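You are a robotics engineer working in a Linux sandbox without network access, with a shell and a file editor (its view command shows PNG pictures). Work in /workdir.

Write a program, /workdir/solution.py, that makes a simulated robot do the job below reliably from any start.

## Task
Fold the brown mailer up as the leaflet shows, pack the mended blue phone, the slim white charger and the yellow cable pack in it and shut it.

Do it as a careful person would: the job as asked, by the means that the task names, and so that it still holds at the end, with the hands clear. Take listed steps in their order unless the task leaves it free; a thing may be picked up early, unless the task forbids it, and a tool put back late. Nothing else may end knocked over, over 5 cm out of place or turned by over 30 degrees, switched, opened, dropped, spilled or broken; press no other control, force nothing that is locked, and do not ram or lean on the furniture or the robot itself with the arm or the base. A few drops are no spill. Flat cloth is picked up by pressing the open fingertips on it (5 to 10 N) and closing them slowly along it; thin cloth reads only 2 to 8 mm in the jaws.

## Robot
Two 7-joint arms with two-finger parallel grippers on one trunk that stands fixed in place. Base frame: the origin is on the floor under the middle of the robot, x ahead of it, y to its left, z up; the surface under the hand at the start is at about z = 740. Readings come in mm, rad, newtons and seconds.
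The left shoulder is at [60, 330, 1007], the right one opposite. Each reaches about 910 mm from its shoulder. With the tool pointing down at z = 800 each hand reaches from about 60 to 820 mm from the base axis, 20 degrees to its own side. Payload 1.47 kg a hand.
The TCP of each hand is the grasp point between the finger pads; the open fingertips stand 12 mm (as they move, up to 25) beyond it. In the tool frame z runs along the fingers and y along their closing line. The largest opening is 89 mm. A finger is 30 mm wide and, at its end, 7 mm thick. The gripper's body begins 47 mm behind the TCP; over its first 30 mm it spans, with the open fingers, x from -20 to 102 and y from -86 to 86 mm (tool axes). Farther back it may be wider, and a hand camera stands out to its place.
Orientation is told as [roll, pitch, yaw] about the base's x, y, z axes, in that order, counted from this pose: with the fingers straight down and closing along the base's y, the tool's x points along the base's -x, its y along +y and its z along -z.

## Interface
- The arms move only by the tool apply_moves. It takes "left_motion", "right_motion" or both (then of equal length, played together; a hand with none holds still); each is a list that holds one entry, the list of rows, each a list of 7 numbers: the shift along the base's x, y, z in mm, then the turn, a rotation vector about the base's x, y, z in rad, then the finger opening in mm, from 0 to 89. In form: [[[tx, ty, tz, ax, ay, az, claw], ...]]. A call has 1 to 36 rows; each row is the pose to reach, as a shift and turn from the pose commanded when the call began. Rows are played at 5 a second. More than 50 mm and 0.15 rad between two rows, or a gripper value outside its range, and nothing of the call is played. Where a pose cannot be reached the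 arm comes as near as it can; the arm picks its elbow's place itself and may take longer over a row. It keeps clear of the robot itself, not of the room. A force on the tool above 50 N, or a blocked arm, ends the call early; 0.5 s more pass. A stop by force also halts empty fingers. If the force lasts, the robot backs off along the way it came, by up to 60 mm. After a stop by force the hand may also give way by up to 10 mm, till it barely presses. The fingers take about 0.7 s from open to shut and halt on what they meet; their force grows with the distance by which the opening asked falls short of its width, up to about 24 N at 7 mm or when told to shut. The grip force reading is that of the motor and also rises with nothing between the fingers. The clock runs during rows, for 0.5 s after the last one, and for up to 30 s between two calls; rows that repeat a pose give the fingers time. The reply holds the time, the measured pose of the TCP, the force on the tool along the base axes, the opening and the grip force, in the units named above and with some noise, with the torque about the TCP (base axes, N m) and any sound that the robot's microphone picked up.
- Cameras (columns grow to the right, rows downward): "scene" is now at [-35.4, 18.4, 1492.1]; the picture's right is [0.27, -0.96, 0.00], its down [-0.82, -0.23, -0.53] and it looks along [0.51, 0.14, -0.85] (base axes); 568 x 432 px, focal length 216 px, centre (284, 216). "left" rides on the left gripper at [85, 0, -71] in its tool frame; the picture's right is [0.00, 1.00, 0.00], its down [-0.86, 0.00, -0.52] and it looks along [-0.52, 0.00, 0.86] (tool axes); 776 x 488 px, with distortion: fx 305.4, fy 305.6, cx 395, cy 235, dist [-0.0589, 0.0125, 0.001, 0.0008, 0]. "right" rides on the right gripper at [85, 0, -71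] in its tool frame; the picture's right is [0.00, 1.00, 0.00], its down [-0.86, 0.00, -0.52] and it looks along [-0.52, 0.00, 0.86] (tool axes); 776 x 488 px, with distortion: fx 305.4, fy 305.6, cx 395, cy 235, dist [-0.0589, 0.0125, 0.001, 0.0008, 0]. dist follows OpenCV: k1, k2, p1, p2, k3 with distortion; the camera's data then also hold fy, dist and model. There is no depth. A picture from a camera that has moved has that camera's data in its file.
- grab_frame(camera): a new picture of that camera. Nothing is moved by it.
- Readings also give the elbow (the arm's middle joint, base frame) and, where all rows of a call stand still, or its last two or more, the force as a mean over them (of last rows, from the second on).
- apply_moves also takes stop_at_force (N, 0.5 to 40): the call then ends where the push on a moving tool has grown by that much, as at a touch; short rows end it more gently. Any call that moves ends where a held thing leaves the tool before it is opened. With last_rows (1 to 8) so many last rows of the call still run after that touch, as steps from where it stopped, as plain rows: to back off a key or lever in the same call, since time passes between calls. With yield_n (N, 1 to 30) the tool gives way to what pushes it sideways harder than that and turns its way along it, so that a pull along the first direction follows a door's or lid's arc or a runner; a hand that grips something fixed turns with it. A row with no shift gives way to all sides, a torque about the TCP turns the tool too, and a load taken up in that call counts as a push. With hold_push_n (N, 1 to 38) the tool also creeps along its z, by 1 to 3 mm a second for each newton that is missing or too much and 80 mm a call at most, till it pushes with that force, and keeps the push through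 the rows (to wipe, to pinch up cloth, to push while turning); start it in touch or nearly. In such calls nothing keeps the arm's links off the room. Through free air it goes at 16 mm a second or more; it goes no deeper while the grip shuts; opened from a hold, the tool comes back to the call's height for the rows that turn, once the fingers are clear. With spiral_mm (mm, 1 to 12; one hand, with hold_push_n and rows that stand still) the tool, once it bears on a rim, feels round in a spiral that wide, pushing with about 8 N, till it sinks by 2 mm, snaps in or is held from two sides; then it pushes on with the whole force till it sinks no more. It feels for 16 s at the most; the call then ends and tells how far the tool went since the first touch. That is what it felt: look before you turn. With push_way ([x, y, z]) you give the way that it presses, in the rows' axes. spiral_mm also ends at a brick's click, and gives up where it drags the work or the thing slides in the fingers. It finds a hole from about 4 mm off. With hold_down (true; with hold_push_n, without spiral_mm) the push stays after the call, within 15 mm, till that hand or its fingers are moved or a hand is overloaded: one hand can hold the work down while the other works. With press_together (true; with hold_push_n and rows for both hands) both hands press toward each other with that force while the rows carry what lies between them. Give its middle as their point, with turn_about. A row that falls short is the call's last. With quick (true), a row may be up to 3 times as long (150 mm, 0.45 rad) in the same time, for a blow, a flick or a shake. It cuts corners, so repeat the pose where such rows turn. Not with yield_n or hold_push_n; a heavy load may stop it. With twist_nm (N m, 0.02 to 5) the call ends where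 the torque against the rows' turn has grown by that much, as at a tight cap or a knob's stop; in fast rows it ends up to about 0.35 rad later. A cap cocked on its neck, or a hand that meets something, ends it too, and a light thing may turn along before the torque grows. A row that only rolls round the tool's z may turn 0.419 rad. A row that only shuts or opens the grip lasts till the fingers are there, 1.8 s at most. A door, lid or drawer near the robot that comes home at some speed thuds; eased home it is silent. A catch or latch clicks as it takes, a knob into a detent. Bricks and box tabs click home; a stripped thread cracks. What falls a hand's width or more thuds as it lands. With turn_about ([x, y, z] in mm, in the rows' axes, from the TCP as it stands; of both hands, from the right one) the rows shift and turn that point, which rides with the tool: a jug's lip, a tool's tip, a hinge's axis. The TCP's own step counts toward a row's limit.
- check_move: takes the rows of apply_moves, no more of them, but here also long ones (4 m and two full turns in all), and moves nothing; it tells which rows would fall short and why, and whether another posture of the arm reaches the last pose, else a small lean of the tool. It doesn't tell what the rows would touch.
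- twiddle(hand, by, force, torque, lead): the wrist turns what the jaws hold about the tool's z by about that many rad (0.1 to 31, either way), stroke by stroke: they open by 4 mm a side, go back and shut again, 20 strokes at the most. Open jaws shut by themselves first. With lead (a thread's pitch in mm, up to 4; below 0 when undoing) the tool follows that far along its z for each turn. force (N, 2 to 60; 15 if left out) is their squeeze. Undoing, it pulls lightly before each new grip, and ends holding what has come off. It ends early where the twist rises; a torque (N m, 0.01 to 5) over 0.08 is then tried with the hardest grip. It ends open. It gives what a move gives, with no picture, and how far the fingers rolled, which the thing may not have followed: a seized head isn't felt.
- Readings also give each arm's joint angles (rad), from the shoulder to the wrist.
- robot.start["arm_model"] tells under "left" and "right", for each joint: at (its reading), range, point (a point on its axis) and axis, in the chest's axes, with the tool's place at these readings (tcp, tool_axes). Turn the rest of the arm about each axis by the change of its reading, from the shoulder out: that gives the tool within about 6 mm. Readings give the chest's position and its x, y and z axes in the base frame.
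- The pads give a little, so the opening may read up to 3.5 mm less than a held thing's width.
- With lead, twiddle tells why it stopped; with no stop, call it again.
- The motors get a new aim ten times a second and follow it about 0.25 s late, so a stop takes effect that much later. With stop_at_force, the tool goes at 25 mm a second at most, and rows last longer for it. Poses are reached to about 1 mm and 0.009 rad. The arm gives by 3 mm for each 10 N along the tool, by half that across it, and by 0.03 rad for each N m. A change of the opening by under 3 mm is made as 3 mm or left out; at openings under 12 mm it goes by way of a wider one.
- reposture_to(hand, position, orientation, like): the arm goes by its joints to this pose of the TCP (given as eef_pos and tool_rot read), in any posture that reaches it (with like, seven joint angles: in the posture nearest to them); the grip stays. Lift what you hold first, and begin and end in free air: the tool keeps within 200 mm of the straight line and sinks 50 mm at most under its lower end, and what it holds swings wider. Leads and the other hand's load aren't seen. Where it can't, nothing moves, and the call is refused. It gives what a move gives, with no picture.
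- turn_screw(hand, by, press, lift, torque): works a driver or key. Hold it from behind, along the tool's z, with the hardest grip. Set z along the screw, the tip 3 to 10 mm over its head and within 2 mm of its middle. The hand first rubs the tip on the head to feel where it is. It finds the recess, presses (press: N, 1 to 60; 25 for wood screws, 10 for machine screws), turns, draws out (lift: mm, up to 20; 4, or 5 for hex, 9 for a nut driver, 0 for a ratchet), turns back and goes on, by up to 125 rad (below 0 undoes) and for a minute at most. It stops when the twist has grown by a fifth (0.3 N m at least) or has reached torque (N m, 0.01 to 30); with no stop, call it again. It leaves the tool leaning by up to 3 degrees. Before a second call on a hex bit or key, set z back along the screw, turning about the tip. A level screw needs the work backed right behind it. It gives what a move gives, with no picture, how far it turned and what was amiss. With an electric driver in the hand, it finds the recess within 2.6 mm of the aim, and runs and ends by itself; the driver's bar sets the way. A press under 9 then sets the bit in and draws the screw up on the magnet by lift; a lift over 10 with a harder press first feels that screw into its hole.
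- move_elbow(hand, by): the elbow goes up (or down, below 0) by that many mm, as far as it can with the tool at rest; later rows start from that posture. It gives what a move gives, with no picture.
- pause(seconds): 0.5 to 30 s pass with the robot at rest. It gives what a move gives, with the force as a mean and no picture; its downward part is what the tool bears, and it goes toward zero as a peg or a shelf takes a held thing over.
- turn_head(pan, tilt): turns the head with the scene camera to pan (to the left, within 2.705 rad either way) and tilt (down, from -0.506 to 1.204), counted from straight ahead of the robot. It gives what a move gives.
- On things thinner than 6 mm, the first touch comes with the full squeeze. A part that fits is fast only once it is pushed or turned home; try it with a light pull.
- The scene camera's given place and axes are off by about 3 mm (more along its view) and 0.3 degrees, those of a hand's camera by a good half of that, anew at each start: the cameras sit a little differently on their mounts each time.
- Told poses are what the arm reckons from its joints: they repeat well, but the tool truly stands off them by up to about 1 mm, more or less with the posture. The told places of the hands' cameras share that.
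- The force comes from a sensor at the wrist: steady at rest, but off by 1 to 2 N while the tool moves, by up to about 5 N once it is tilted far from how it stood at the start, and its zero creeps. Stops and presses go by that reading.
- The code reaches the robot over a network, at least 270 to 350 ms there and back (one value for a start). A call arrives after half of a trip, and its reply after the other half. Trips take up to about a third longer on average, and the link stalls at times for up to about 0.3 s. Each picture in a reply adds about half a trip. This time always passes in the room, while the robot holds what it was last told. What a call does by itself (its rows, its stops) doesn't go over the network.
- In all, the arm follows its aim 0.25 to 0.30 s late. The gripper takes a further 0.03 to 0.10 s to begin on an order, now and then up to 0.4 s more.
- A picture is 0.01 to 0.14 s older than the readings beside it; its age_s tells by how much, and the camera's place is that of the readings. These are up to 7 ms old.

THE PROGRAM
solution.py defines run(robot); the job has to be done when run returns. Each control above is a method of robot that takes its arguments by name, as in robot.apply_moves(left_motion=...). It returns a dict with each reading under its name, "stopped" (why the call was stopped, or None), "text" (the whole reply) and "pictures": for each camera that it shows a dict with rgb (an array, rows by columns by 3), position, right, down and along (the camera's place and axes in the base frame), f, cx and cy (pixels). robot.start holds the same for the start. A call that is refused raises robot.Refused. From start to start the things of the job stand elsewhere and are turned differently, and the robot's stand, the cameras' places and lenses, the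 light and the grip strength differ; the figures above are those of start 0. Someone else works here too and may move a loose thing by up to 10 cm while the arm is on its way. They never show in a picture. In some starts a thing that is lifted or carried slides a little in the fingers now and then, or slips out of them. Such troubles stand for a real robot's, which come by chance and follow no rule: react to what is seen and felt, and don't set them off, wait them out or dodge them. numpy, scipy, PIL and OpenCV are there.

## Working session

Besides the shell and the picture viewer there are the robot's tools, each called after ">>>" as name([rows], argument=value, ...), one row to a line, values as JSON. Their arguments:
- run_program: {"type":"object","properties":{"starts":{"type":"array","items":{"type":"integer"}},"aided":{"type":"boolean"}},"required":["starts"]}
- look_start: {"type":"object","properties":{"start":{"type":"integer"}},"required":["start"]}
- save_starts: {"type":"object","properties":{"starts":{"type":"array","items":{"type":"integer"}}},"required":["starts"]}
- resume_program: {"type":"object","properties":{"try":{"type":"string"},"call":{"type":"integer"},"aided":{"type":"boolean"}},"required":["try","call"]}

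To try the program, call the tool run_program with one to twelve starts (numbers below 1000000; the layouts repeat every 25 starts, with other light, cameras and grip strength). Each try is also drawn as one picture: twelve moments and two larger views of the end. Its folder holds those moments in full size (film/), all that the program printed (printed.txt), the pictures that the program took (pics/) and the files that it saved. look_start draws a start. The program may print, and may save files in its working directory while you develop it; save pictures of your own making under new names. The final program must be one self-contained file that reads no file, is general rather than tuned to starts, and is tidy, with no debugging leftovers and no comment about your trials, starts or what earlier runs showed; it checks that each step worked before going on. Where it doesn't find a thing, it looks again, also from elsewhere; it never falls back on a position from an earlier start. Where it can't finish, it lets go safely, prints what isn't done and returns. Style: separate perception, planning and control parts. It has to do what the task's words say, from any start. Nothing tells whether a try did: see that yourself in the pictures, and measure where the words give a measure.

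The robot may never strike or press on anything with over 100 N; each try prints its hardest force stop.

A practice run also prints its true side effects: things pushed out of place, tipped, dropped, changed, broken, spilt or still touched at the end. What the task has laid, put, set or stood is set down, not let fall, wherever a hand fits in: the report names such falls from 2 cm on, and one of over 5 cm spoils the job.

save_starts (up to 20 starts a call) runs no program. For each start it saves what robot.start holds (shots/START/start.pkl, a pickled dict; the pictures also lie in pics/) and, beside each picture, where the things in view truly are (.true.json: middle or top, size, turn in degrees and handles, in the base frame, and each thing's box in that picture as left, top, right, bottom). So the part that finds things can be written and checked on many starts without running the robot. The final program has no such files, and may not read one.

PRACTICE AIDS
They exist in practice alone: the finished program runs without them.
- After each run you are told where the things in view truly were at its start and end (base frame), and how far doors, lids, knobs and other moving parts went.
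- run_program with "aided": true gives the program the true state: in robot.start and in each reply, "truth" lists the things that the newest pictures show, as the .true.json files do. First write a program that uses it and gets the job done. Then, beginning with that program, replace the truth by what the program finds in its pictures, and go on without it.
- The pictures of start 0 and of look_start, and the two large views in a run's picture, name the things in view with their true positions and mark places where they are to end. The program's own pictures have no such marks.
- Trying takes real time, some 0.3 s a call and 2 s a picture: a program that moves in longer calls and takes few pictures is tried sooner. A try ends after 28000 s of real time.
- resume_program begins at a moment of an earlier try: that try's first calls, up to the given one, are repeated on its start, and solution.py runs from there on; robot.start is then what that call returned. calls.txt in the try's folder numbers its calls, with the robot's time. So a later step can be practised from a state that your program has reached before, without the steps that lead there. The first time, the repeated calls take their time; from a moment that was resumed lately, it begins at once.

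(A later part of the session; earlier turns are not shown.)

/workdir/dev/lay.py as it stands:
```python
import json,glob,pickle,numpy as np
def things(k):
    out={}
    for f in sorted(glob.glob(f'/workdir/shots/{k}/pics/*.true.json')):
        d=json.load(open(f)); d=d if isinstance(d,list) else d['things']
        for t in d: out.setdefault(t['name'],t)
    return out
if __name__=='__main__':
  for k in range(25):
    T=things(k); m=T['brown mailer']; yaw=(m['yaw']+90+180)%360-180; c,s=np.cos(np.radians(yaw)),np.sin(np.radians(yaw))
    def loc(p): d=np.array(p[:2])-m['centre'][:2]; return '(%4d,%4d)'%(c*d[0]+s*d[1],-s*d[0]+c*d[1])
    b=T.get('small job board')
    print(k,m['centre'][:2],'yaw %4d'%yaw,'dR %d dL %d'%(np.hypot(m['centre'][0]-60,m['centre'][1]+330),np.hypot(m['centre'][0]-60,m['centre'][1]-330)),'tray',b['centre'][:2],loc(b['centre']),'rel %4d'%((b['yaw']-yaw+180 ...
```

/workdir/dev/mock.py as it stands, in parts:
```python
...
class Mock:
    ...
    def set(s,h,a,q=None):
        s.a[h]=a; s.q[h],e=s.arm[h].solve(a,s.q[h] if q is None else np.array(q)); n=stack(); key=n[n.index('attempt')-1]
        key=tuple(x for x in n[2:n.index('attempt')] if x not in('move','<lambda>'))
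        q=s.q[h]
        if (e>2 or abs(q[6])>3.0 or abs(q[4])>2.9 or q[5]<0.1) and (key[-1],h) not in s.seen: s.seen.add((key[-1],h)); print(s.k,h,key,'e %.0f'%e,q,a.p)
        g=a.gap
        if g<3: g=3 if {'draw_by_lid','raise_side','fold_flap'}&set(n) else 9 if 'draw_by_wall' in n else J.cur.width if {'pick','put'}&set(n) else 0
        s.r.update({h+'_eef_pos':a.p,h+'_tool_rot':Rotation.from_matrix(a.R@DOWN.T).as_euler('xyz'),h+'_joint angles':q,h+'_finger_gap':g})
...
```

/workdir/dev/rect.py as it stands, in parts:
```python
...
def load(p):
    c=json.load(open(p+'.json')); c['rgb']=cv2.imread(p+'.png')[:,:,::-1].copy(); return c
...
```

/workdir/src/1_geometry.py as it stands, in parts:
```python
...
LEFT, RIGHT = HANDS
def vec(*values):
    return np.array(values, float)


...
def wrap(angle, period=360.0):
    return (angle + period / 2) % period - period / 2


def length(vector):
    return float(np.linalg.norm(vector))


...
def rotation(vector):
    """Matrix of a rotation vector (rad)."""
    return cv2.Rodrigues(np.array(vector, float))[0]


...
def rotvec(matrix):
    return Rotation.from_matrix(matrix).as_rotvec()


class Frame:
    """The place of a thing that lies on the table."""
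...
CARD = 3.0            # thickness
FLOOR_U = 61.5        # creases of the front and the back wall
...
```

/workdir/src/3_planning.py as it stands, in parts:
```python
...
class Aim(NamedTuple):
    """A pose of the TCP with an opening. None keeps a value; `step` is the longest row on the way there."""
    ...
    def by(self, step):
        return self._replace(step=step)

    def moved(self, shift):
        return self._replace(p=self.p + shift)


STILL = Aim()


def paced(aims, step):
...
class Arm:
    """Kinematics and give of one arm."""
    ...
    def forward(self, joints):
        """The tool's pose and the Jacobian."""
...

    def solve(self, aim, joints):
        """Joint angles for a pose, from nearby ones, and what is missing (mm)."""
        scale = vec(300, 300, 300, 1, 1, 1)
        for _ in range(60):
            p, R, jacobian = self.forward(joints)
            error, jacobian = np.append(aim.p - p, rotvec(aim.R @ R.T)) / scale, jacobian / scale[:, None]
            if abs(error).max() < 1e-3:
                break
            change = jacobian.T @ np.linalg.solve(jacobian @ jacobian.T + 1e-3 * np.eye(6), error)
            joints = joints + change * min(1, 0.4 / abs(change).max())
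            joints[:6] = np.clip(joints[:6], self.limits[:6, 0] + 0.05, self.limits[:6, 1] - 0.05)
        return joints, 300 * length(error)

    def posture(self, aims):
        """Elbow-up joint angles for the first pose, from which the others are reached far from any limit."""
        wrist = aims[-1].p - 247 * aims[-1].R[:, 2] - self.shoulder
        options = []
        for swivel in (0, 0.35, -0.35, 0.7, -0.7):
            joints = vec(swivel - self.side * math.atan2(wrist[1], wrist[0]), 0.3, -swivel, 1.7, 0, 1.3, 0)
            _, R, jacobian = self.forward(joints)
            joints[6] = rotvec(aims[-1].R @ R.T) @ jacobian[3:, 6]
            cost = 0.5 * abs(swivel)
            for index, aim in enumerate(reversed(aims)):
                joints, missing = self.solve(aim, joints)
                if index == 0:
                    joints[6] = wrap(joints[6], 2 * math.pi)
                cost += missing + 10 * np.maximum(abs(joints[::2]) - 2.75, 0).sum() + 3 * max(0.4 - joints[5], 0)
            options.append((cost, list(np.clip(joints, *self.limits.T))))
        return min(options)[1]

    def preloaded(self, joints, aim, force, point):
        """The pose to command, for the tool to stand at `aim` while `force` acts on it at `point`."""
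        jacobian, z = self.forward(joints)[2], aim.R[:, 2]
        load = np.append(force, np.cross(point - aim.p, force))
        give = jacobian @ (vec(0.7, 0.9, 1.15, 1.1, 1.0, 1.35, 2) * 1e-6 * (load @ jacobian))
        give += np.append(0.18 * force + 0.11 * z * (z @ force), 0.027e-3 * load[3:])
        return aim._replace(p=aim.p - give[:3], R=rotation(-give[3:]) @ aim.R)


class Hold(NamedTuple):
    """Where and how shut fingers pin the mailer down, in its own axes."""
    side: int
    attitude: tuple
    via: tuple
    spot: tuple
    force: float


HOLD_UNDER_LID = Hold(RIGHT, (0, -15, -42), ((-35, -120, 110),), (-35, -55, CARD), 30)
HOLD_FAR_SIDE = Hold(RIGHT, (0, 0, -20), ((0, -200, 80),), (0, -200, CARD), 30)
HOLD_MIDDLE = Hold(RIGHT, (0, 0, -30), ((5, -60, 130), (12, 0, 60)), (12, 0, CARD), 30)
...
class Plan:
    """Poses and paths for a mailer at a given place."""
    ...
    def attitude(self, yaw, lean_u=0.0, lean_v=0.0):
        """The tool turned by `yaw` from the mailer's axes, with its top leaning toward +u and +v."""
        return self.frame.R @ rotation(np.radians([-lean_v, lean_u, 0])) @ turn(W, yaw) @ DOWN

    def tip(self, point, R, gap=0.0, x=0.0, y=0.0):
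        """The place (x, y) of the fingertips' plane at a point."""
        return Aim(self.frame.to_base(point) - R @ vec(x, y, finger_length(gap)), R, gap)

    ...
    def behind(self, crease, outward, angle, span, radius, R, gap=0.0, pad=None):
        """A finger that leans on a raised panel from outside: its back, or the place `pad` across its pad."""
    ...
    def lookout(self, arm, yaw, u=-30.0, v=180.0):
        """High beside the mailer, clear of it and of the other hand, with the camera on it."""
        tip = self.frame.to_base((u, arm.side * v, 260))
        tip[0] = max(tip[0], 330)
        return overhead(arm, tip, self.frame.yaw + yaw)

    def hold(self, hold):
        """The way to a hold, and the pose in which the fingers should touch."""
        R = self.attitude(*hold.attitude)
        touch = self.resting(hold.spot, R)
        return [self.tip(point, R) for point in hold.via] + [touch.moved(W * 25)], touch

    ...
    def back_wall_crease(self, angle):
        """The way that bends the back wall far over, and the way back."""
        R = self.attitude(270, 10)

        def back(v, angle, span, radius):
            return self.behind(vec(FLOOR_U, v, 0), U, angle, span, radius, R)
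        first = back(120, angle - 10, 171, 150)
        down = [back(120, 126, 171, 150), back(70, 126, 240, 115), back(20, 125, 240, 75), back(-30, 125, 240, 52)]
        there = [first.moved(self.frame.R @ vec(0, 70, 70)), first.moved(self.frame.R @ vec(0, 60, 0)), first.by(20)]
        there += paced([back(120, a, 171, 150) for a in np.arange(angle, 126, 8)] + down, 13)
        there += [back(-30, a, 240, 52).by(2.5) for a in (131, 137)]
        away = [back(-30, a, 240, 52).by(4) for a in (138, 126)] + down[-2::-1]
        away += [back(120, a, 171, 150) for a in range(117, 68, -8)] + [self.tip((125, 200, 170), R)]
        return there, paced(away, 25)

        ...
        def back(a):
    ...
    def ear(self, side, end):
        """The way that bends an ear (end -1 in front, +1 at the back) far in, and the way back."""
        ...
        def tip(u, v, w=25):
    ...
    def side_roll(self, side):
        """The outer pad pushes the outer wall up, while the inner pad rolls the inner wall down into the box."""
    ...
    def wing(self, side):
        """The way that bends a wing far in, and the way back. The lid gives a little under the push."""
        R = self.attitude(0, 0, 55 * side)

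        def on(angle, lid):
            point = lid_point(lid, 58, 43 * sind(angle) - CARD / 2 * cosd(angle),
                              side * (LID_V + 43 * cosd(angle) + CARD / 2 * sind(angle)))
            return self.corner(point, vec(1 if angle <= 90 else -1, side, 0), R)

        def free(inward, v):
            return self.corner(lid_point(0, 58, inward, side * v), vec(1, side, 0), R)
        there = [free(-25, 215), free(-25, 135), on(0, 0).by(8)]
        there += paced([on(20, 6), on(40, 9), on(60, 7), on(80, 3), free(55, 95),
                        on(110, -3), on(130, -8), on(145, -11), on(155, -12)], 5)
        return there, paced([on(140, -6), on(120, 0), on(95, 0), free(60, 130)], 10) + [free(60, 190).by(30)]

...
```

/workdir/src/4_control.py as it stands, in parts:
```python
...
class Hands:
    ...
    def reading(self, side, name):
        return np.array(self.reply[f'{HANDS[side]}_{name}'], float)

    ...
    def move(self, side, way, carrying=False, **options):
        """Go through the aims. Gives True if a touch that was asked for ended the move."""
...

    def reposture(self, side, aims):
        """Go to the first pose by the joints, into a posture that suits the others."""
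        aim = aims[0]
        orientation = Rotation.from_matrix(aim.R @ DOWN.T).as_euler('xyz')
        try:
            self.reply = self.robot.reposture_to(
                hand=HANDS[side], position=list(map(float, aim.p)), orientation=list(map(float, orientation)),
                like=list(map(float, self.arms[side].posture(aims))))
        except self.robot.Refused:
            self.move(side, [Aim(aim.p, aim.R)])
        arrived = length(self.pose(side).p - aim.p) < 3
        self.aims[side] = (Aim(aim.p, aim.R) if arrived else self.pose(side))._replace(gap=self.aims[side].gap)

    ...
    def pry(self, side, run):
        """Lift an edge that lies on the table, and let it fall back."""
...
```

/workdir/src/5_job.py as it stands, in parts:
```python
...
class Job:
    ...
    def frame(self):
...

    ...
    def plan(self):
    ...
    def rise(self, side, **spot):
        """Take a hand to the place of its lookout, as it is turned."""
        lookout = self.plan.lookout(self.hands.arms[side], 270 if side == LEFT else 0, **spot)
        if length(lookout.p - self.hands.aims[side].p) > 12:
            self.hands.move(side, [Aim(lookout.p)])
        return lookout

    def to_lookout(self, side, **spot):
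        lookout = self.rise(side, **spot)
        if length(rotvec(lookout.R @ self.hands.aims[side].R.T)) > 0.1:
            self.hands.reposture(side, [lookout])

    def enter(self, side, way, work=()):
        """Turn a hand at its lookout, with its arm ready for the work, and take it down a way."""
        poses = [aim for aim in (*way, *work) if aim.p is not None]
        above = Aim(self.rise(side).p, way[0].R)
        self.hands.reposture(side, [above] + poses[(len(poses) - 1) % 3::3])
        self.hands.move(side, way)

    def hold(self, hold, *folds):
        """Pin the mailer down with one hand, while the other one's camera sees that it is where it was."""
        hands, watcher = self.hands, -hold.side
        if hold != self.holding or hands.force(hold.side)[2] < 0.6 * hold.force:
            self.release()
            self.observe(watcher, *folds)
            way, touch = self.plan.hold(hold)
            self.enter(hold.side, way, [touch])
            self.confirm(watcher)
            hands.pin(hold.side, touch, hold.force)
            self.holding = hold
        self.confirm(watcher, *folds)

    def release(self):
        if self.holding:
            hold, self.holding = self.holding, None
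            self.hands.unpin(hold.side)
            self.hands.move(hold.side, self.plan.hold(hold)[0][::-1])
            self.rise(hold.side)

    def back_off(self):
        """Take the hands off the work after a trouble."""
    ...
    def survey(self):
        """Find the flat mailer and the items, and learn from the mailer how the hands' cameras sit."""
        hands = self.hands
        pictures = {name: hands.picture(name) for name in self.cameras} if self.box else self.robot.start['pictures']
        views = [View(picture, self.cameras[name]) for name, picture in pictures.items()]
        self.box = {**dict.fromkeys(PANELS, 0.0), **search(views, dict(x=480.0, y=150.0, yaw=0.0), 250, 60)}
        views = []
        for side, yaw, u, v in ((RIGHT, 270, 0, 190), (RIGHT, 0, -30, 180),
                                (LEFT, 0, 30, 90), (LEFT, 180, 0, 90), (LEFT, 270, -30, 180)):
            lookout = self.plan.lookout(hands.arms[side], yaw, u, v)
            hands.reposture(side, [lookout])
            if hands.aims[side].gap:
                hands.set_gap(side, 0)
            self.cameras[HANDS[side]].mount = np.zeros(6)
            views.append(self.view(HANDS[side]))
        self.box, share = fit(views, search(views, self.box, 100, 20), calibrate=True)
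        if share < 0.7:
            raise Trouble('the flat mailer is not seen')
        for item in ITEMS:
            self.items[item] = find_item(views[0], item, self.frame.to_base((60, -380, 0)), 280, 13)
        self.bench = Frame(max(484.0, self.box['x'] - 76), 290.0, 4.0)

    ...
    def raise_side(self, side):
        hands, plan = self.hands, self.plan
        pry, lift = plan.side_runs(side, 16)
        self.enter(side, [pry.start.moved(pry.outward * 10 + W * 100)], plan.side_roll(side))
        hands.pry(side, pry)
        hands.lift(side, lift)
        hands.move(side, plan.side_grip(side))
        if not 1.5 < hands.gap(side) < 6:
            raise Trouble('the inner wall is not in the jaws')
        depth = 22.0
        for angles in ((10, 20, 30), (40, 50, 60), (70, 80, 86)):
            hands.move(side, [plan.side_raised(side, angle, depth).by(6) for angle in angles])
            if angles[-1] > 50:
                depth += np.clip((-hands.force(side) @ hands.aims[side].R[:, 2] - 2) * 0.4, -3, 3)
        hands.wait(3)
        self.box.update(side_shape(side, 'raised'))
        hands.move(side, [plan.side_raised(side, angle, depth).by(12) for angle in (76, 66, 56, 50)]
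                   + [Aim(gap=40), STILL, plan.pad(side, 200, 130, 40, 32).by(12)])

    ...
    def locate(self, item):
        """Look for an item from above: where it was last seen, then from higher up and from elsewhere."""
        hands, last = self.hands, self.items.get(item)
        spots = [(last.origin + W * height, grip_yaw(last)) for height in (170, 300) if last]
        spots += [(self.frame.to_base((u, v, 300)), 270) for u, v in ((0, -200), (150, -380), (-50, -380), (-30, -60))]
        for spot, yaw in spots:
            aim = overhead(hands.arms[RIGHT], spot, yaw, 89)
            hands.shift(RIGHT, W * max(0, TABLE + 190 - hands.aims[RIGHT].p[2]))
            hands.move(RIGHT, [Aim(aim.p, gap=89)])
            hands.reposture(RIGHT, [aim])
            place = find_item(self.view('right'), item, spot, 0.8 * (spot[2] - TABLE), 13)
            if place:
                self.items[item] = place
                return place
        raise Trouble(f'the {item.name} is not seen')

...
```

```bash
cd /workdir; grep -h " r \[" runs/059_start0/log.txt | sed -E 's/\] F.* q / /' | head -14; for r in 045_start0 045_start4 050_start0; do grep -h "ear r" runs/$r/log.txt | grep -o "q .*"; done; cat > /tmp/t3.py <<'E'
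import sys,pickle,glob
exec(''.join(open(f).read() for f in sorted(glob.glob('/workdir/src/*.py'))))
np.set_printoptions(suppress=True,precision=1)
st=pickle.load(open('/workdir/shots/0/start.pkl','rb')); arm=Arm(st,-1)
def show(name,aims):
  print(name)
  wrist=aims[-1].p-247*aims[-1].R[:,2]-arm.shoulder
  for sw in (-1.0,-0.7,-0.35,0,0.35,0.7,1.0):
    j=vec(sw+math.atan2(wrist[1],wrist[0]),0.3,-sw,1.7,0,1.3,0); _,R,J=arm.forward(j); j[6]=rotvec(aims[-1].R@R.T)@J[3:,6]; out=[]
    for a in reversed(aims):
        j,e=arm.solve(a,j); out.append('%s'%(wrap(j,2*math.pi)))
    print(' ',sw,*out[::-1])
P=Plan(Frame(484,290,4)); t,_=P.ear(-1,1); show('ear',[Aim(P.lookout(arm,0).p,t[0].R),t[1],t[-1]])
P=Plan(Frame(480,175,-24)); t,_=P.wing(-1); show('wing',[Aim(P.lookout(arm,0).p,t[0].R),t[1],t[-1]])
P=Plan(Frame(423,274,-18)); t,c=P.hold(HOLD_UNDER_LID); show('hold',[Aim(P.lookout(arm,0).p,t[0].R),t[0],c])
E
python3 /tmp/t3.py
```

```text
659 behind wing r [  79.1 -139.7  119.5] F [ 1.9  4.7 -0.2] fw=89.4 rbe=89.5 low=89.6 lwt=89.9 liw=90.5 row=89.6 rwt=81.7 riw=97.6 lid=-0.9 llw=0.8 rlw=1.1 @484,174,741 y-24 t0 
661 20 r [  58.5 -138.   118. ] F [ 3.7  3.5 -0.5] fw=89.4 rfe=89.6 rbe=89.6 low=89.7 lwt=90.0 liw=90.4 row=89.6 rwt=81.7 riw=97.6 llw=0.8 rlw=13.3 @483,174,742 y-24 t0 
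662 40 r [  42.5 -130.9  114.9] F [3.6 2.9 0.1] fw=89.4 rfe=89.5 rbe=89.6 low=89.7 lwt=90.0 liw=90.4 row=89.6 rwt=81.7 riw=97.6 llw=0.8 rlw=34.4 @483,174,741 y-25 t0 
664 60 r [  34.3 -120.4  114.3] F [ 2.8  2.5 -0.3] fw=89.4 rfe=89.5 rbe=89.6 low=89.7 lwt=90.0 liw=90.4 row=89.6 rwt=81.7 riw=97.6 llw=0.8 rlw=53.3 @483,174,742 y-25 t0 
665 80 r [  31.7 -105.5  117.7] F [ 2.   2.3 -0.4] fw=89.4 rfe=89.5 rbe=89.6 low=90.2 lwt=90.0 liw=90.4 row=89.6 rwt=81.7 riw=97.6 llw=0.8 rlw=74.9 @483,174,743 y-25 t1 
667 90 r [  22.8 -100.5  119.1] F [ 3.   2.9 -0.7] fw=89.4 rfe=89.5 rbe=89.6 low=90.3 lwt=90.0 liw=90.4 row=89.6 rwt=81.7 riw=97.6 llw=0.8 rlw=83.3 @483,174,743 y-25 t1 
669 110 r [  9.6 -83.4 121. ] F [ 2.   2.4 -0.5] rfe=89.5 rbe=89.6 low=90.4 lwt=90.5 liw=89.9 row=89.6 rwt=81.7 riw=97.6 lid=2.8 llw=0.8 rlw=109.4 @483,174,744 y-25 t1 
670 130 r [ 21.4 -70.4 122.7] F [ 0.9  2.7 -0.5] rfe=89.5 rbe=89.6 low=90.4 lwt=90.6 liw=89.8 row=89.6 rwt=81.7 riw=97.6 llw=0.8 rlw=134.8 @483,174,744 y-25 t1 
672 145 r [ 33.2 -62.2 123. ] F [ 0.6  3.1 -1. ] fw=89.4 rbe=89.5 low=90.2 lwt=90.6 liw=89.8 row=89.6 rwt=81.7 riw=97.6 lid=-2.8 llw=0.8 rlw=152.2 @484,174,743 y-24 t1 
673 155 r [ 40.1 -58.3 122.3] F [ 0.5  3.6 -0.9] rbe=89.5 low=89.8 lwt=90.6 liw=89.8 row=89.6 rwt=81.7 riw=97.6 lid=-3.7 llw=0.8 rlw=162.2 @484,174,742 y-24 t0 
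680 wing r [  16.7 -204.8  119.3] F [ 1.6  4.7 -0.5] fw=89.4 bw=89.2 low=89.6 lwt=90.6 liw=89.8 row=89.6 rwt=81.7 lid=-1.3 llw=0.8 rlw=93.5 @484,174,741 y-24 t0 
697 rim r [-32.2 -96.   69.7] F [ 1.1  4.6 23.4] fw=89.5 bw=89.3 rfe=89.7 rbe=89.7 low=89.6 lwt=89.5 row=90.1 rwt=88.4 riw=92.0 lid=-1.3 rlw=93.5 @484,174,741 y-24 t0 
778 flap touch r [-98.3  -7.5 152.9] F [-0.8  2.4 -0.5] fw=89.6 bw=91.2 low=89.6 lwt=89.5 liw=89.9 rwt=90.0 riw=89.3 lid=35.9 llw=95.2 rlw=93.4 tf=60.2 @472,179,741 y-24 t0  right hand out of reach, approached as far as the arm can: row 12 (row 12: joint 7 at its end (1 is at the shoulder); short by 10.0 mm and 0.017 rad)
781 115 r [-93.9  -0.5 121.8] F [-1.1  2.3  0.6] fw=89.6 bw=91.2 rfe=89.5 low=89.6 lwt=89.5 liw=89.9 rwt=90.0 lid=34.8 llw=95.2 rlw=93.4 tf=73.4 @472,179,741 y-24 t0 
ear
  -1.0 [-0.7  0.7  1.5  2.   0.1  0.5 -2.6] [-0.3  1.2  1.   1.6 -0.1  0.5 -2.9] [ 0.   1.2  0.9  1.6 -0.1  0.2 -2.8]
  -0.7 [-0.6  0.5  1.5  2.   0.4  0.5 -2.8] [-0.2  1.1  0.9  1.6  0.1  0.5 -3.1] [ 0.1  1.1  0.9  1.6  0.1  0.2 -3. ]
  -0.35 [-0.4  0.3  1.1  2.   0.8  0.7 -3.1] [-0.1  1.   0.7  1.5  0.5  0.5  3. ] [0.2 1.  0.8 1.6 0.5 0.3 3. ]
  0 [-0.   0.2  0.7  2.   1.   0.8  3.1] [0.1 0.9 0.5 1.5 0.8 0.6 2.8] [0.3 1.  0.6 1.6 0.9 0.4 2.8]
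  0.35 [0.4 0.1 0.3 2.  1.  0.8 3. ] [0.3 0.9 0.2 1.5 1.1 0.8 2.7] [0.5 0.9 0.3 1.5 1.2 0.5 2.7]
  0.7 [ 0.7  0.1 -0.1  2.   1.1  0.8  3. ] [ 0.5  0.9 -0.1  1.5  1.2  0.9  2.7] [0.7 0.9 0.  1.5 1.4 0.6 2.7]
  1.0 [ 0.9  0.1 -0.3  2.   1.1  0.9  3. ] [ 0.6  0.9 -0.2  1.5  1.4  1.   2.6] [ 0.8  0.9 -0.1  1.5  1.5  0.7  2.6]
wing
  -1.0 [-1.6  0.5  2.5  2.7  0.5 -0.1 -2.5] [-0.8  0.9  1.3  2.5  0.3 -0.3 -2.9] [-0.4  0.8  1.2  2.3  0.4 -0.4 -2.8]
  -0.7 [-1.8  0.5  2.7  2.6  1.2  0.  -3. ] [-0.8  1.   1.5  2.4  0.8 -0.3  2.9] [-0.4  1.   1.4  2.3  0.8 -0.5  3. ]
  -0.35 [-0.1 -0.6  0.8  2.6  1.6  0.6  3.1] [-0.2  0.3  0.7  2.3  1.9  0.4  2.3] [0.1 0.4 0.7 2.1 2.2 0.2 2.1]
  0 [ 0.2 -0.5  0.5  2.6  1.6  0.5  3.1] [0.1 0.2 0.4 2.3 1.9 0.5 2.3] [0.3 0.3 0.5 2.1 2.1 0.3 2.2]
  0.35 [ 0.7 -0.4  0.2  2.6  1.5  0.3  3.1] [0.5 0.2 0.  2.3 1.9 0.5 2.3] [0.6 0.3 0.1 2.1 2.1 0.4 2.3]
  0.7 [ 1.  -0.4 -0.1  2.6  1.4  0.2  3.1] [ 0.8  0.2 -0.3  2.3  1.9  0.6  2.4] [ 0.9  0.3 -0.2  2.1  2.1  0.4  2.4]
  1.0 [ 1.3 -0.4 -0.3  2.6  1.3  0.1 -3.1] [ 1.   0.2 -0.5  2.3  1.9  0.6  2.4] [ 1.1  0.3 -0.4  2.2  2.1  0.5  2.4]
hold
  -1.0 [ 2.  -0.4 -1.   2.4 -1.2  0.4 -0.9] [ 1.9  0.4 -1.   2.4 -0.6 -0.4 -1. ] [ 1.7  0.9 -0.8  2.1 -0.5 -0.5 -0.9]
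  -0.7 [ 2.1 -0.4 -1.   2.4 -1.2  0.4 -0.9] [ 1.9  0.4 -1.   2.4 -0.6 -0.4 -1.1] [ 1.7  0.8 -0.7  2.1 -0.5 -0.5 -0.9]
  -0.35 [ 2.  -0.4 -1.   2.4 -1.1  0.4 -0.9] [ 1.9  0.4 -0.9  2.4 -0.5 -0.4 -1.2] [ 1.6  0.8 -0.7  2.1 -0.4 -0.5 -1. ]
  0 [ 1.7 -0.3 -0.8  2.4 -1.   0.3 -1.1] [ 1.8  0.4 -0.8  2.4 -0.4 -0.4 -1.3] [ 1.6  0.8 -0.6  2.1 -0.3 -0.5 -1.2]
  0.35 [ 1.2 -0.2 -0.2  2.5 -0.6  0.2 -1.4] [ 1.7  0.3 -0.6  2.5 -0.1 -0.4 -1.6] [ 1.5  0.8 -0.5  2.2 -0.1 -0.5 -1.4]
  0.7 [ 0.9 -0.2  0.1  2.5 -0.3  0.1 -1.6] [ 1.5  0.3 -0.5  2.5  0.1 -0.4 -1.8] [ 1.4  0.7 -0.3  2.2  0.1 -0.5 -1.7]
  1.0 [ 0.8 -0.2  0.2  2.5 -0.1  0.1 -1.7] [ 1.5  0.3 -0.3  2.5  0.2 -0.4 -1.9] [ 1.3  0.7 -0.2  2.1  0.2 -0.5 -1.8]
```

```bash
cd /workdir; cat > /tmp/ed.py <<'E'
def rep(f,*pairs):
    p='/workdir/'+f; s=open(p).read()
    for a,b in zip(pairs[::2],pairs[1::2]):
        assert s.count(a)==1,(s.count(a),a); s=s.replace(a,b)
    open(p,'w').write(s)
def cut(f,a,b,new):
    p='/workdir/'+f; s=open(p).read(); assert s.count(a)==1,(s.count(a),a); i=s.index(a); j=s.index(b,i+1) if b else len(s); open(p,'w').write(s[:i]+new+s[j:])
G,P,PL,C,J='src/1_geometry.py','src/2_perception.py','src/3_planning.py','src/4_control.py','src/5_job.py'
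E
cp /tmp/ed.py dev/ed.py; cat > /tmp/e.py <<'E'
from ed import *
cut(PL,"    def solve(self","    def preloaded",'''    def solve(self, aim, joints):
        """Joint angles for a pose, from nearby ones and with little swivel of the elbow, and what is missing (mm)."""
        scale, freedom = vec(300, 300, 300, 1, 1, 1), vec(1, 1, 0.1, 1, 1, 1, 1)
        for _ in range(60):
            p, R, jacobian = self.forward(joints)
            error, jacobian = np.append(aim.p - p, rotvec(aim.R @ R.T)) / scale, jacobian / scale[:, None]
            if abs(error).max() < 1e-3:
                break
            change = (jacobian * freedom).T @ np.linalg.solve(jacobian * freedom @ jacobian.T + 1e-3 * np.eye(6), error)
            joints = joints + change * min(1, 0.4 / abs(change).max())
            joints[:6] = np.clip(joints[:6], self.limits[:6, 0] + 0.05, self.limits[:6, 1] - 0.05)
        return joints, 300 * length(error)

    def eased(self, aim, joints):
        """The pose, rolled about the tool as far as needed to keep the last joint off its ends, and its joints."""
        joints = self.solve(aim, joints)[0]
        R = self.forward(joints)[1]
        joints[6] = np.clip(joints[6], -2.7, 2.7)
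        return aim._replace(R=self.forward(joints)[1] @ R.T @ aim.R), joints

    def posture(self, work):
        """Elbow-up joint angles for the first of some poses, from which all are reached far from any limit."""
        wrist = work[-1].p - 247 * work[-1].R[:, 2] - self.shoulder
        options = []
        for swivel in (0, 0.35, -0.35, 0.7, -0.7):
            joints = vec(swivel - self.side * math.atan2(wrist[1], wrist[0]), 0.3, -swivel, 1.7, 0, 1.3, 0)
            _, R, jacobian = self.forward(joints)
            joints[6] = rotvec(work[-1].R @ R.T) @ jacobian[3:, 6]
            cost = 0.0
            for index, aim in enumerate(reversed(work)):
                joints, missing = self.solve(aim, joints)
                if index == 0:
                    joints[6] = wrap(joints[6], 2 * math.pi)
                cost += (missing + 10 * np.maximum(abs(joints[::2]) - 2.7, 0).sum()
                         + 2 * max(0.4 - abs(joints[5]), 0) + abs(joints[2]))
            options.append((cost, list(joints)))
        return np.array(min(options)[1])

''')
rep(PL,"there = [free(-25, 215), free(-25, 135)","there = [free(-30, 168), free(-25, 135)")
cut(C,"    def reposture(self","        orientation =",'''    def go_freely(self, side, p):
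        """Go to a place in free air, rolling the tool if its last joint would run out."""
        aim = Aim(p, self.aims[side].R)
        self.move(side, [self.arms[side].eased(aim, self.reading(side, 'joint angles'))[0]])

    def reposture(self, side, aim, work=None):
        """Go to a pose in free air by the joints, into a posture that suits the poses of the work ahead."""
        aim, joints = self.arms[side].eased(aim, self.arms[side].posture(work or [aim]))
''')
rep(C,"like=list(map(float, self.arms[side].posture(aims))))","like=list(map(float, joints)))")
rep(J,"lookout = self.plan.lookout(self.hands.arms[side], 270 if side == LEFT else 0, **spot)",
"yaw = 270 if side == LEFT else 90 if self.hands.reading(side, 'joint angles')[6] > 0.8 else 0\n        lookout = self.plan.lookout(self.hands.arms[side], yaw, **spot)",
"self.hands.move(side, [Aim(lookout.p)])","self.hands.go_freely(side, lookout.p)",
"> 0.1:\n            self.hands.reposture(side, [lookout])","> 0.3:\n            self.hands.reposture(side, lookout)",
"self.hands.reposture(side, [above] + poses[(len(poses) - 1) % 3::3])","self.hands.reposture(side, above, poses[:1] + poses[::-3][::-1])",
"hands.reposture(side, [lookout])","hands.reposture(side, lookout)",
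"""            hands.move(RIGHT, [Aim(aim.p, gap=89)])
            hands.reposture(RIGHT, [aim])
""","""            hands.reposture(RIGHT, aim)
            hands.move(RIGHT, [Aim(gap=89)])
""")
E
PYTHONPATH=dev python3 /tmp/e.py; sed -i 's/ or q\[5\]<0.1//; s/abs(q\[6\])>3.0/abs(q[6])>2.95/' dev/mock.py; (python3 dev/mock.py $(seq 0 12) > /tmp/o1 2>&1 & python3 dev/mock.py $(seq 13 24) > /tmp/o2 2>&1; wait); cat /tmp/o1 /tmp/o2 | grep -v "packed and\| calls " | cut -c1-190 | awk '{k=$2$3$4$5; if (c[k]++<3) print}'
```

```text
0 right ('roll_side',) e 0 [-0.1  0.5  0.8  2.   0.4  0.5 -3. ] [499.6  66.6 889.9]
0 right swing 90 ['enter', 'fold_wing', '<lambda>'] [ 0.8 -0.   0.   1.9  0.   1.3 -1.9] [ 0.8 -0.4  0.1  2.6  1.5  0.3  2.7]
0 right swing 91 ['to_lookout', 'observe', 'expect'] [ 0.8 -0.4  0.1  2.6  1.5  0.3  2.7] [ 0.8 -0.  -0.   1.9  0.   1.3  2.7]
1 right ('roll_side',) e 0 [-0.1  0.4  0.8  2.   0.4  0.5 -3. ] [499.6  66.6 889.9]
1 right swing 91 ['enter', 'fold_wing', '<lambda>'] [ 0.8 -0.   0.   1.9 -0.   1.3 -1.9] [ 0.8 -0.4  0.1  2.6  1.5  0.3  2.7]
1 right swing 91 ['to_lookout', 'observe', 'expect'] [ 0.8 -0.4  0.1  2.6  1.5  0.3  2.7] [ 0.8 -0.  -0.   1.9 -0.   1.3  2.7]
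2 right ('roll_side',) e 0 [-0.1  0.5  0.8  2.   0.4  0.5 -3. ] [499.6  66.6 889.9]
2 right swing 91 ['enter', 'fold_wing', '<lambda>'] [ 0.8 -0.   0.   1.9 -0.   1.3 -1.9] [ 0.8 -0.4  0.1  2.6  1.5  0.3  2.7]
2 right swing 91 ['to_lookout', 'observe', 'expect'] [ 0.8 -0.4  0.1  2.6  1.5  0.3  2.7] [ 0.8 -0.  -0.   1.9 -0.   1.3  2.7]
3 right swing 91 ['enter', 'fold_wing', '<lambda>'] [ 0.8 -0.   0.   1.9 -0.   1.3 -1.9] [ 0.8 -0.4  0.1  2.6  1.5  0.3  2.7]
4 right ('enter', 'roll_side') e 0 [ 0.6  0.9 -0.3  1.1  1.2  1.1  3. ] [658.2 134.7 895.6]
5 left ('reposture', 'enter', 'crease_wall', 'crease_back_wall') e 418 [-0.3  1.6 -0.1 -0.  -0.2  2.9  0.7] [ 517.9  469.9 1024.3]
5 left swing 165 ['enter', 'crease_wall', 'crease_back_wall'] [-0.3  0.1 -0.   1.8 -0.1  1.4  0.9] [-0.3  1.6 -0.1 -0.  -0.2  2.9  0.7]
5 left swing 170 ['enter', 'draw_by_lid', 'attempt'] [-0.5  1.6 -0.3 -0.   0.6  2.9  1.2] [-0.2  0.  -0.   1.8 -0.   1.3  0.8]
6 right swing 216 ['enter', 'hold', 'raise_wall'] [ 0.8  0.1  0.   1.8  0.   1.3 -2.2] [-0.1  0.   0.6  2.  -2.4 -0.6  0.1]
6 right swing 190 ['enter', 'hold', 'crease_wall'] [-0.2  0.   0.7  2.  -2.4 -0.6  0.1] [-0.2 -0.2  0.8  2.1  0.4  1.  -2.5]
7 right swing 215 ['enter', 'hold', 'raise_wall'] [ 0.6 -0.3 -0.   2.2 -0.   1.3 -2.2] [ 0.4 -0.4 -0.1  2.4 -2.4 -0.6 -0. ]
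7 right swing 193 ['enter', 'hold', 'crease_wall'] [ 0.4 -0.4 -0.2  2.4 -2.4 -0.6  0. ] [ 0.5 -0.5  0.   2.4  0.3  1.   2.7]
7 right ('enter', 'hold', 'crease_wall', 'crease_back_wall') e 0 [ 0.4 -0.4  0.   2.6  0.4  0.8  3. ] [ 387.3 -113.8  956.3]
7 left ('reposture', 'enter', 'crease_wall', 'crease_back_wall') e 590 [ 0.2  2.  -0.  -0.  -0.4  3.1  1. ] [ 484.9  243.9 1024.3]
7 left swing 263 ['enter', 'crease_wall', 'crease_back_wall'] [ 0.2 -0.  -0.   1.9 -0.   1.4  1.5] [ 0.2  2.  -0.  -0.  -0.4  3.1  1. ]
7 right ('unpin', 'release', 'draw_by_lid') e 0 [0.5 0.1 0.  2.6 1.1 0.3 3. ] [ 395.8 -137.8  757.1]
7 left swing 159 ['enter', 'draw_by_lid', 'attempt'] [ 0.   1.7 -0.1 -0.   0.7  3.   1.9] [ 0.2 -0.1 -0.   2.  -0.   1.3  1.5]
7 right swing 90 ['enter', 'fold_wing', '<lambda>'] [ 0.8 -0.   0.   1.9 -0.   1.3 -1.9] [ 0.8 -0.4  0.1  2.6  1.5  0.3  2.7]
9 right swing 209 ['enter', 'hold', 'raise_wall'] [ 0.7 -0.1  0.   2.  -0.   1.3 -2.2] [ 0.3 -0.2  0.   2.3 -2.3 -0.6  0.1]
9 right swing 218 ['enter', 'hold', 'crease_wall'] [ 0.4 -0.2 -0.   2.3 -2.3 -0.6  0.1] [-0.3 -0.5  0.8  2.3  0.7  1.1 -2.7]
9 left ('reposture', 'enter', 'crease_wall', 'crease_back_wall') e 447 [ 0.1  1.7 -0.  -0.  -0.   3.   1.3] [ 497.8  295.3 1024.3]
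9 left swing 153 ['enter', 'crease_wall', 'crease_back_wall'] [ 0.1 -0.  -0.   1.9 -0.   1.4  1.4] [ 0.1  1.7 -0.  -0.  -0.   3.   1.3]
9 right swing 90 ['enter', 'fold_wing', '<lambda>'] [ 0.8 -0.   0.   1.9 -0.   1.3 -1.9] [ 0.8 -0.4  0.1  2.6  1.5  0.3  2.7]
12 right swing 213 ['enter', 'hold', 'raise_wall'] [ 0.8 -0.3 -0.   2.1 -0.   1.3 -2.2] [ 0.4 -0.3  0.   2.4 -2.3 -0.6 -0.1]
12 right swing 192 ['enter', 'hold', 'crease_wall'] [ 0.4 -0.3  0.   2.4 -2.3 -0.6 -0.1] [ 0.7 -0.5  0.   2.4  0.3  1.   2.7]
12 right ('enter', 'hold', 'crease_wall', 'crease_back_wall') e 0 [ 0.7 -0.4  0.   2.6  0.4  0.8  3. ] [332.3 -45.6 956.3]
12 right ('unpin', 'release', 'draw_by_lid') e 0 [0.8 0.1 0.  2.7 1.1 0.2 3. ] [332.6 -67.8 757.2]
13 right ('pin', 'hold', 'crease_wall', 'crease_back_wall') e 0 [ 1.1  0.2  0.2  2.6  1.6 -0.1 -3. ] [266.9 -19.3 754. ]
16 right swing 220 ['enter', 'hold', 'raise_wall'] [ 0.9  0.2  0.   1.7 -0.   1.3 -1.8] [ 1.8  0.  -0.8  1.9  2.8 -0.5 -2.7]
16 right ('enter', 'hold', 'raise_wall', 'raise_back_wall') e 0 [ 1.8  0.1 -0.8  1.9  2.8 -0.4 -3. ] [ 375.1   95.4 1000.1]
16 right ('unpin', 'release', 'hold', 'crease_wall', 'crease_back_wall') e 0 [ 1.6  0.9 -0.6  1.8  2.5  0.1 -3.9] [406.6 186.9 749.5]
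16 right swing 155 ['enter', 'hold', 'crease_wall'] [ 1.9  0.  -0.8  1.9  2.8 -0.5 -2.7] [ 0.9 -0.1 -0.   2.1  0.1  0.8 -1.9]
16 left swing 162 ['enter', 'crease_wall', 'crease_back_wall'] [-0.1  0.1 -0.   1.8 -0.1  1.4  1. ] [-0.1  1.6 -0.1 -0.  -0.2  2.9  0.8]
17 right swing 103 ['survey', 'attempt', 'run'] [ 1.6 -0.6 -1.1  2.1 -0.5  1.4 -2.5] [ 0.6  0.4  0.   1.4  0.   1.4 -1.3]
18 right ('go_freely', 'rise', 'release', 'hold', 'crease_wall', 'crease_back_wall') e 0 [ 1.5  0.1 -0.5  2.  -3.  -0.3  1.1] [345.2 119.8 985.5]
18 right swing 164 ['enter', 'hold', 'crease_wall'] [ 1.5  0.  -0.6  1.9 -3.  -0.4  1.2] [ 0.9 -0.1  0.   2.1  0.2  0.8 -2.1]
19 right swing 217 ['enter', 'hold', 'raise_wall'] [ 0.9 -0.2  0.   2.1 -0.   1.3 -1.8] [ 0.1 -0.4  0.5  2.3 -2.5 -0.5  0.6]
19 right swing 195 ['enter', 'hold', 'crease_wall'] [ 0.1 -0.4  0.6  2.3 -2.5 -0.5  0.6] [-0.1 -0.6  0.8  2.4  0.7  1.  -2.4]
```

```bash
cd /workdir; cat > /tmp/e.py <<'E'
from ed import *
cut(PL,"    def posture(self","    def preloaded",'''    def posture(self, start, work):
        """Elbow-up joint angles for a pose, from which the poses of some work are reached far from any limit."""
        wrist = start.p - 247 * start.R[:, 2] - self.shoulder
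        poses = [start, *work] if work else [start, start]
        path = [Aim(a.p + k * (b.p - a.p), rotation(k * rotvec(b.R @ a.R.T)) @ a.R)
                for a, b in zip(poses, poses[1:]) for k in (0.5, 1)][1:]
        options = []
        for swivel in (0, 0.35, -0.35, 0.7, -0.7, 1.05, -1.05):
            first = vec(swivel - self.side * math.atan2(wrist[1], wrist[0]), 0.3, -swivel, 1.7, 0, 1.3, 0)
            _, R, jacobian = self.forward(first)
            first[6] = rotvec(start.R @ R.T) @ jacobian[3:, 6]
            first, missing = self.solve(start, first)
            track, cost = [first], missing + 10 * (first[5] < 0 and abs(first[4]) > 1)
            for aim in path:
                joints, missing = self.solve(aim, track[-1])
                track.append(joints)
                cost += min(missing, 10) / len(path)
            track = np.array(track)
            track[:, 6] -= 2 * math.pi * round(track[1:, 6].mean() / (2 * math.pi))
            cost += (10 * np.maximum(abs(track[1:, ::2]).max(axis=0) - 2.7, 0).sum() + abs(track[:, 2]).mean()
                     + 2 * max(0.3 - abs(track[:, 5]).min(), 0))
            options.append((cost, list(track[0])))
        return np.array(min(options)[1])

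''')
rep(PL,"joints[:6] = np.clip(joints[:6], self.limits[:6, 0] + 0.05, self.limits[:6, 1] - 0.05)","joints[:6] = np.clip(joints[:6], self.limits[:6, 0] + 0.05, self.limits[:6, 1] - 0.05)\n            joints[3] = max(joints[3], STRETCHED)",
"STILL = Aim()\n","STILL = Aim()\nSTRETCHED = 0.45    # the elbow's joint (rad) where the arm is all but straight\n",
"Hold(RIGHT, (0, -15, -42)","Hold(RIGHT, (-25, -15, -42)","Hold(RIGHT, (0, 0, -20)","Hold(RIGHT, (180, 0, -15)")
rep(C,"def reposture(self, side, aim, work=None):","def reposture(self, side, aim, work=()):","posture(work or [aim])","posture(aim, work)")
rep(J,"self.enter(side, [pry.start.moved(pry.outward * 10 + W * 100)], plan.side_roll(side))","self.enter(side, [pry.start.moved(pry.outward * 10 + W * 100)], plan.side_roll(side)[:8])",
"poses[:1] + poses[::-3][::-1]","poses[:3] + poses[:2:-4][::-1]")
E
PYTHONPATH=dev python3 /tmp/e.py; cat > /tmp/t3.py <<'E'
import sys,pickle,glob
exec(''.join(open(f).read() for f in sorted(glob.glob('/workdir/src/*.py'))))
st=pickle.load(open('/workdir/shots/0/start.pkl','rb')); arm=Arm(st,-1)
for q4 in (0.2,0.3,0.35,0.4,0.45,0.5,0.6,0.8):
    p,R,_=arm.forward(vec(0,1,0,q4,0,1.3,0)); print(q4,round(length(p-247*R[:,2]-arm.shoulder)),end='; ')
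E
python3 /tmp/t3.py; cat > dev/mk_all <<'E'
cd /workdir; (python3 dev/mock.py $(seq 0 12) > /tmp/o1 2>&1 & python3 dev/mock.py $(seq 13 24) > /tmp/o2 2>&1; wait); cat /tmp/o1 /tmp/o2 | grep -v "packed and\| calls " | cut -c1-190 | awk '{k=$2$3$5$6; if (c[k]++<2) print}'
E
sed -i 's/dev>90/dev>110/' dev/mock.py; bash dev/mk_all
```

```text
0.2 721; 0.3 724; 0.35 725; 0.4 725; 0.45 725; 0.5 724; 0.6 722; 0.8 711; 4 right swing 153 ['enter', 'hold', 'raise_wall'] [-0.2  0.6  1.   1.4 -0.6  1.1 -2.7] [ 0.9  0.7 -1.   1.4  1.3  1.5  2.7]
4 right ('enter', 'roll_side') e 0 [ 0.8  1.1 -0.6  1.   1.5  1.2  3. ] [656.2 163.1 885.6]
5 left ('enter', 'crease_wall', 'crease_back_wall') e 112 [-0.   1.3 -0.   0.5 -0.   1.9  1.1] [736.5 374.5 929.5]
7 left ('enter', 'crease_wall', 'crease_back_wall') e 120 [ 0.2  1.3 -0.   0.5 -0.   2.   1.5] [715.7 183.8 929.5]
11 left swing 116 ['survey', 'attempt', 'run'] [ 1.1 -0.8 -0.6  2.2 -0.4  1.6 -2.5] [-1.4 -0.8  0.9  2.2  0.6  1.5  2.6]
18 right ('enter', 'hold', 'raise_wall', 'raise_back_wall') e 2 [ 0.7 -0.   0.4  2.5  0.4 -0.2 -1.8] [345.  131.  945.8]
18 right ('go_freely', 'rise', 'release', 'hold', 'crease_wall', 'crease_back_wall') e 3 [ 0.7 -0.   0.4  2.5  0.4 -0.2 -1.8] [345.1 131.1 946.3]
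20 left swing 142 ['survey', 'attempt', 'run'] [ 1.5 -0.5 -1.1  2.1 -0.5  1.3 -2.5] [-1.1 -0.6  1.   2.1  0.5  1.4  2.6]
20 right ('enter', 'hold', 'raise_wall', 'raise_back_wall') e 0 [ 0.8 -0.   0.2  2.3  2.7 -0.1 -4.2] [332.8  65.3 906.6]
20 right ('unpin', 'release', 'hold', 'crease_wall', 'crease_back_wall') e 0 [ 1.3  0.5 -0.2  2.1  3.   0.2 -4.3] [343.9 133.2 747.8]
20 right swing 177 ['enter', 'hold', 'crease_wall'] [ 1.7 -0.3 -0.6  2.2  2.7 -0.5 -2.4] [ 0.9 -0.3  0.   2.2  0.1  1.   1. ]
```

```bash
cd /workdir; cat > /tmp/e.py <<'E'
from ed import *
rep(PL,"for swivel in (0, 0.35, -0.35, 0.7, -0.7, 1.05, -1.05):","for swivel, bend in itertools.product((0, 0.35, -0.35, 0.7, -0.7, 1.05, -1.05), (1.3, -0.5)):",
"0.3, -swivel, 1.7, 0, 1.3, 0)","0.3, -swivel, 1.7, 0, bend, 0)",
"first[6] = rotvec(start.R @ R.T) @ jacobian[3:, 6]\n","first[6] = rotvec(start.R @ R.T) @ jacobian[3:, 6]\n",
"track, cost = [first], missing + 10 * (first[5] < 0 and abs(first[4]) > 1)","if first[5] < 0 and abs(first[4]) > 1.2:\n                continue\n            track, cost = [first], missing + 0.5 * abs(first[4])",
"""        first = back(120, angle - 10, 171, 150)
""","""        first = back(120, angle - 7, 171, 150)
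""",
"there = [first.moved(self.frame.R @ vec(0, 70, 70)), first.moved(self.frame.R @ vec(0, 60, 0)), first.by(20)]","there = [first.moved(self.frame.R @ vec(0, 25, 45)), first.by(20)]",
"""    spot: tuple
    force: float

""","""    spot: tuple
    force: float
    by_joints: bool = False     # the wrist would flip on a straight way there

""","(-35, -55, CARD), 30)","(-35, -55, CARD), 30, True)")
rep(J,"def enter(self, side, way, work=()):","def enter(self, side, way, work=(), by_joints=False):",
"self.hands.reposture(side, above, ","self.hands.reposture(side, way[0] if by_joints else above, ",
"self.enter(hold.side, way, [touch])","self.enter(hold.side, way, [touch], hold.by_joints)",
"""[0][::-1])
            self.rise(hold.side)""","""[0][::-1])
            if hold.by_joints:
                self.hands.reposture(hold.side, self.plan.lookout(self.hands.arms[hold.side], 0))
            self.rise(hold.side)""",
"(LEFT, 0, 30, 90)","(LEFT, 330, 30, 90)")
rep(C,"self.aims[side] = (Aim(aim.p, aim.R) if arrived","self.aims[side] = (Aim(aim.p, aim.R) if arrived")
E
PYTHONPATH=dev python3 /tmp/e.py; bash dev/mk_all
```

```text
1 right swing 238 ['enter', 'hold', 'raise_wall'] [-1.6 -0.8  1.8  1.3  0.8  1.6  2.6] [ 0.4  0.2  0.4  1.8  0.5  0.9 -2.7]
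4 left swing 118 ['survey', 'attempt', 'run'] [ 0.8 -0.2 -0.3  2.  -0.1  1.3 -2.6] [ 2.1 -0.8 -1.5  1.6 -0.8  1.6 -2.5]
4 left swing 185 ['survey', 'attempt', 'run'] [ 2.1 -0.8 -1.5  1.6 -0.8  1.6 -2.5] [ 0.1  0.1  0.   1.8 -0.   1.3  0.6]
4 right ('enter', 'roll_side') e 0 [ 0.8  1.1 -0.6  1.   1.5  1.2  3. ] [656.2 163.1 885.6]
7 left ('enter', 'crease_wall', 'crease_back_wall') e 49 [ 0.3  1.2  0.   0.5 -0.   1.8  1.6] [696.8 142.5 910.4]
9 left ('enter', 'crease_wall', 'crease_back_wall') e 56 [ 0.2  1.2  0.   0.5 -0.   1.8  1.5] [711.4 197.6 910.4]
10 right swing 249 ['survey', 'attempt', 'run'] [ 0.5  0.3  0.   1.5 -0.   1.3 -1.4] [-1.5 -0.9  1.5  1.6  0.9  1.7  2.7]
10 right swing 260 ['enter', 'hold', 'raise_wall'] [-1.5 -0.9  1.5  1.6  0.9  1.7  2.7] [0.4 0.3 0.  2.2 1.2 0.8 2.7]
10 right swing 260 ['release', 'hold', 'crease_wall'] [0.4 0.3 0.  2.2 1.2 0.8 2.7] [-1.5 -0.9  1.5  1.6  0.9  1.7  2.7]
10 right swing 236 ['to_lookout', 'draw_by_lid', 'attempt'] [ 0.5  0.2 -0.   1.7  0.3  1.3 -0. ] [-1.5 -0.9  1.5  1.6  0.9  1.7  2.7]
10 right swing 232 ['to_lookout', 'observe', 'confirm'] [-1.5 -0.9  1.5  1.6  0.9  1.7  2.7] [ 0.6  0.2  0.   1.6 -0.   1.3  1.7]
13 right swing 111 ['release', 'hold', 'crease_wall'] [ 1.1 -0.1  0.   2.6 -1.9  0.3  0.7] [ 0.9 -0.1  0.   2.   0.   1.3 -1.7]
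16 right swing 156 ['to_lookout', 'draw_by_lid', 'attempt'] [ 1.1 -0.  -0.2  2.   0.1  0.9  1.3] [-1.1 -0.6  1.6  1.7  0.6  1.5  2.5]
```

```bash
cd /workdir; cat > /tmp/e.py <<'E'
from ed import *
cut(PL,"    def posture(self","    def preloaded",'''    def seed(self, aim, swivel, bend):
        """Rough elbow-up joint angles for a pose, with this swivel of the elbow and bend of the wrist."""
        wrist = aim.p - 247 * aim.R[:, 2] - self.shoulder
        base = swivel - self.side * math.atan2(wrist[1], wrist[0])
        return max((vec(base, 0.3, -swivel, 1.7, 0, bend, roll) for roll in np.arange(-3, 3.1, 0.5)),
                   key=lambda joints: np.sum(self.forward(joints)[1] * aim.R))

    def posture(self, start, work):
        """Joint angles for a pose, from which the poses of some work are reached far from any limit."""
        poses = [start, *work]
        path = [Aim(a.p + k * (b.p - a.p), rotation(k * rotvec(b.R @ a.R.T)) @ a.R)
                for a, b in zip(poses, poses[1:]) for k in (0.5, 1)][1:]
        options = []
        for swivel, bend in itertools.product((0, 0.35, -0.35, 0.7, -0.7, 1.05, -1.05) if work else (0,), (1.3, -0.5)):
            first, missing = self.solve(start, self.seed(start, swivel, bend))
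            track, cost = [first], missing + abs(first[4]) * (0.5 if first[5] > 0 else 3)
            for aim in path:
                joints, missing = self.solve(aim, track[-1])
                track.append(joints)
                cost += min(missing, 10) / len(path)
            track = np.array(track)
            worked = track[min(1, len(path)):]
            track[:, 6] -= 2 * math.pi * round(worked[:, 6].mean() / (2 * math.pi))
            cost += 2 * abs(track[:, 2]).mean() + 2 * max(0.3 - abs(track[:, 5]).min(), 0)
            cost += 8 * np.maximum(abs(worked[:, ::2]).max(axis=0) - 2.75, 0).sum() if work else 0
            options.append((cost, list(track[0])))
        return np.array(min(options)[1])

''')
rep(PL,"""        R = self.attitude(270, 10)

        def back(v, angle, span, radius):
            return self.behind(vec(FLOOR_U, v, 0), U, angle, span, radius, R)
""","""        def back(v, angle, span, radius):
            R = self.attitude(270, np.interp(angle, (50, 90), (-5, 10)))
            return self.behind(vec(FLOOR_U, v, 0), U, angle, span, radius, R)
""","self.tip((125, 200, 170), R)]","self.tip((120, 185, 170), first.R)]","vec(0, 25, 45)","vec(0, 25, 40)")
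E
PYTHONPATH=dev python3 /tmp/e.py; time bash dev/mk_all
```

```text
0 right ('enter', 'roll_side') e 0 [0.5 0.9 0.  1.2 1.  0.9 3. ] [628.2 163.1 885.6]
1 right ('enter', 'roll_side') e 0 [0.5 0.9 0.  1.2 1.  0.9 3. ] [628.2 163.1 885.6]
5 right swing 124 ['enter', 'hold', 'raise_wall'] [ 1.   0.3  0.   1.5 -0.   1.3 -1.7] [ 0.8  0.4  0.2  2.1 -1.8  0.2  0.4]
5 right swing 124 ['release', 'hold', 'crease_wall'] [ 0.8  0.4  0.2  2.1 -1.8  0.2  0.4] [ 1.   0.3  0.   1.5 -0.   1.3 -1.7]
6 right swing 141 ['enter', 'hold', 'raise_wall'] [ 0.8  0.1  0.   1.8 -0.   1.3 -2.2] [0.9 0.2 0.  2.3 2.1 0.1 2.6]
6 right swing 141 ['release', 'hold', 'crease_wall'] [0.9 0.2 0.1 2.2 2.1 0.1 2.6] [ 0.8  0.1  0.   1.8 -0.   1.3 -2.2]
real	1m3.356s
user	1m59.583s
sys	0m0.071s
```

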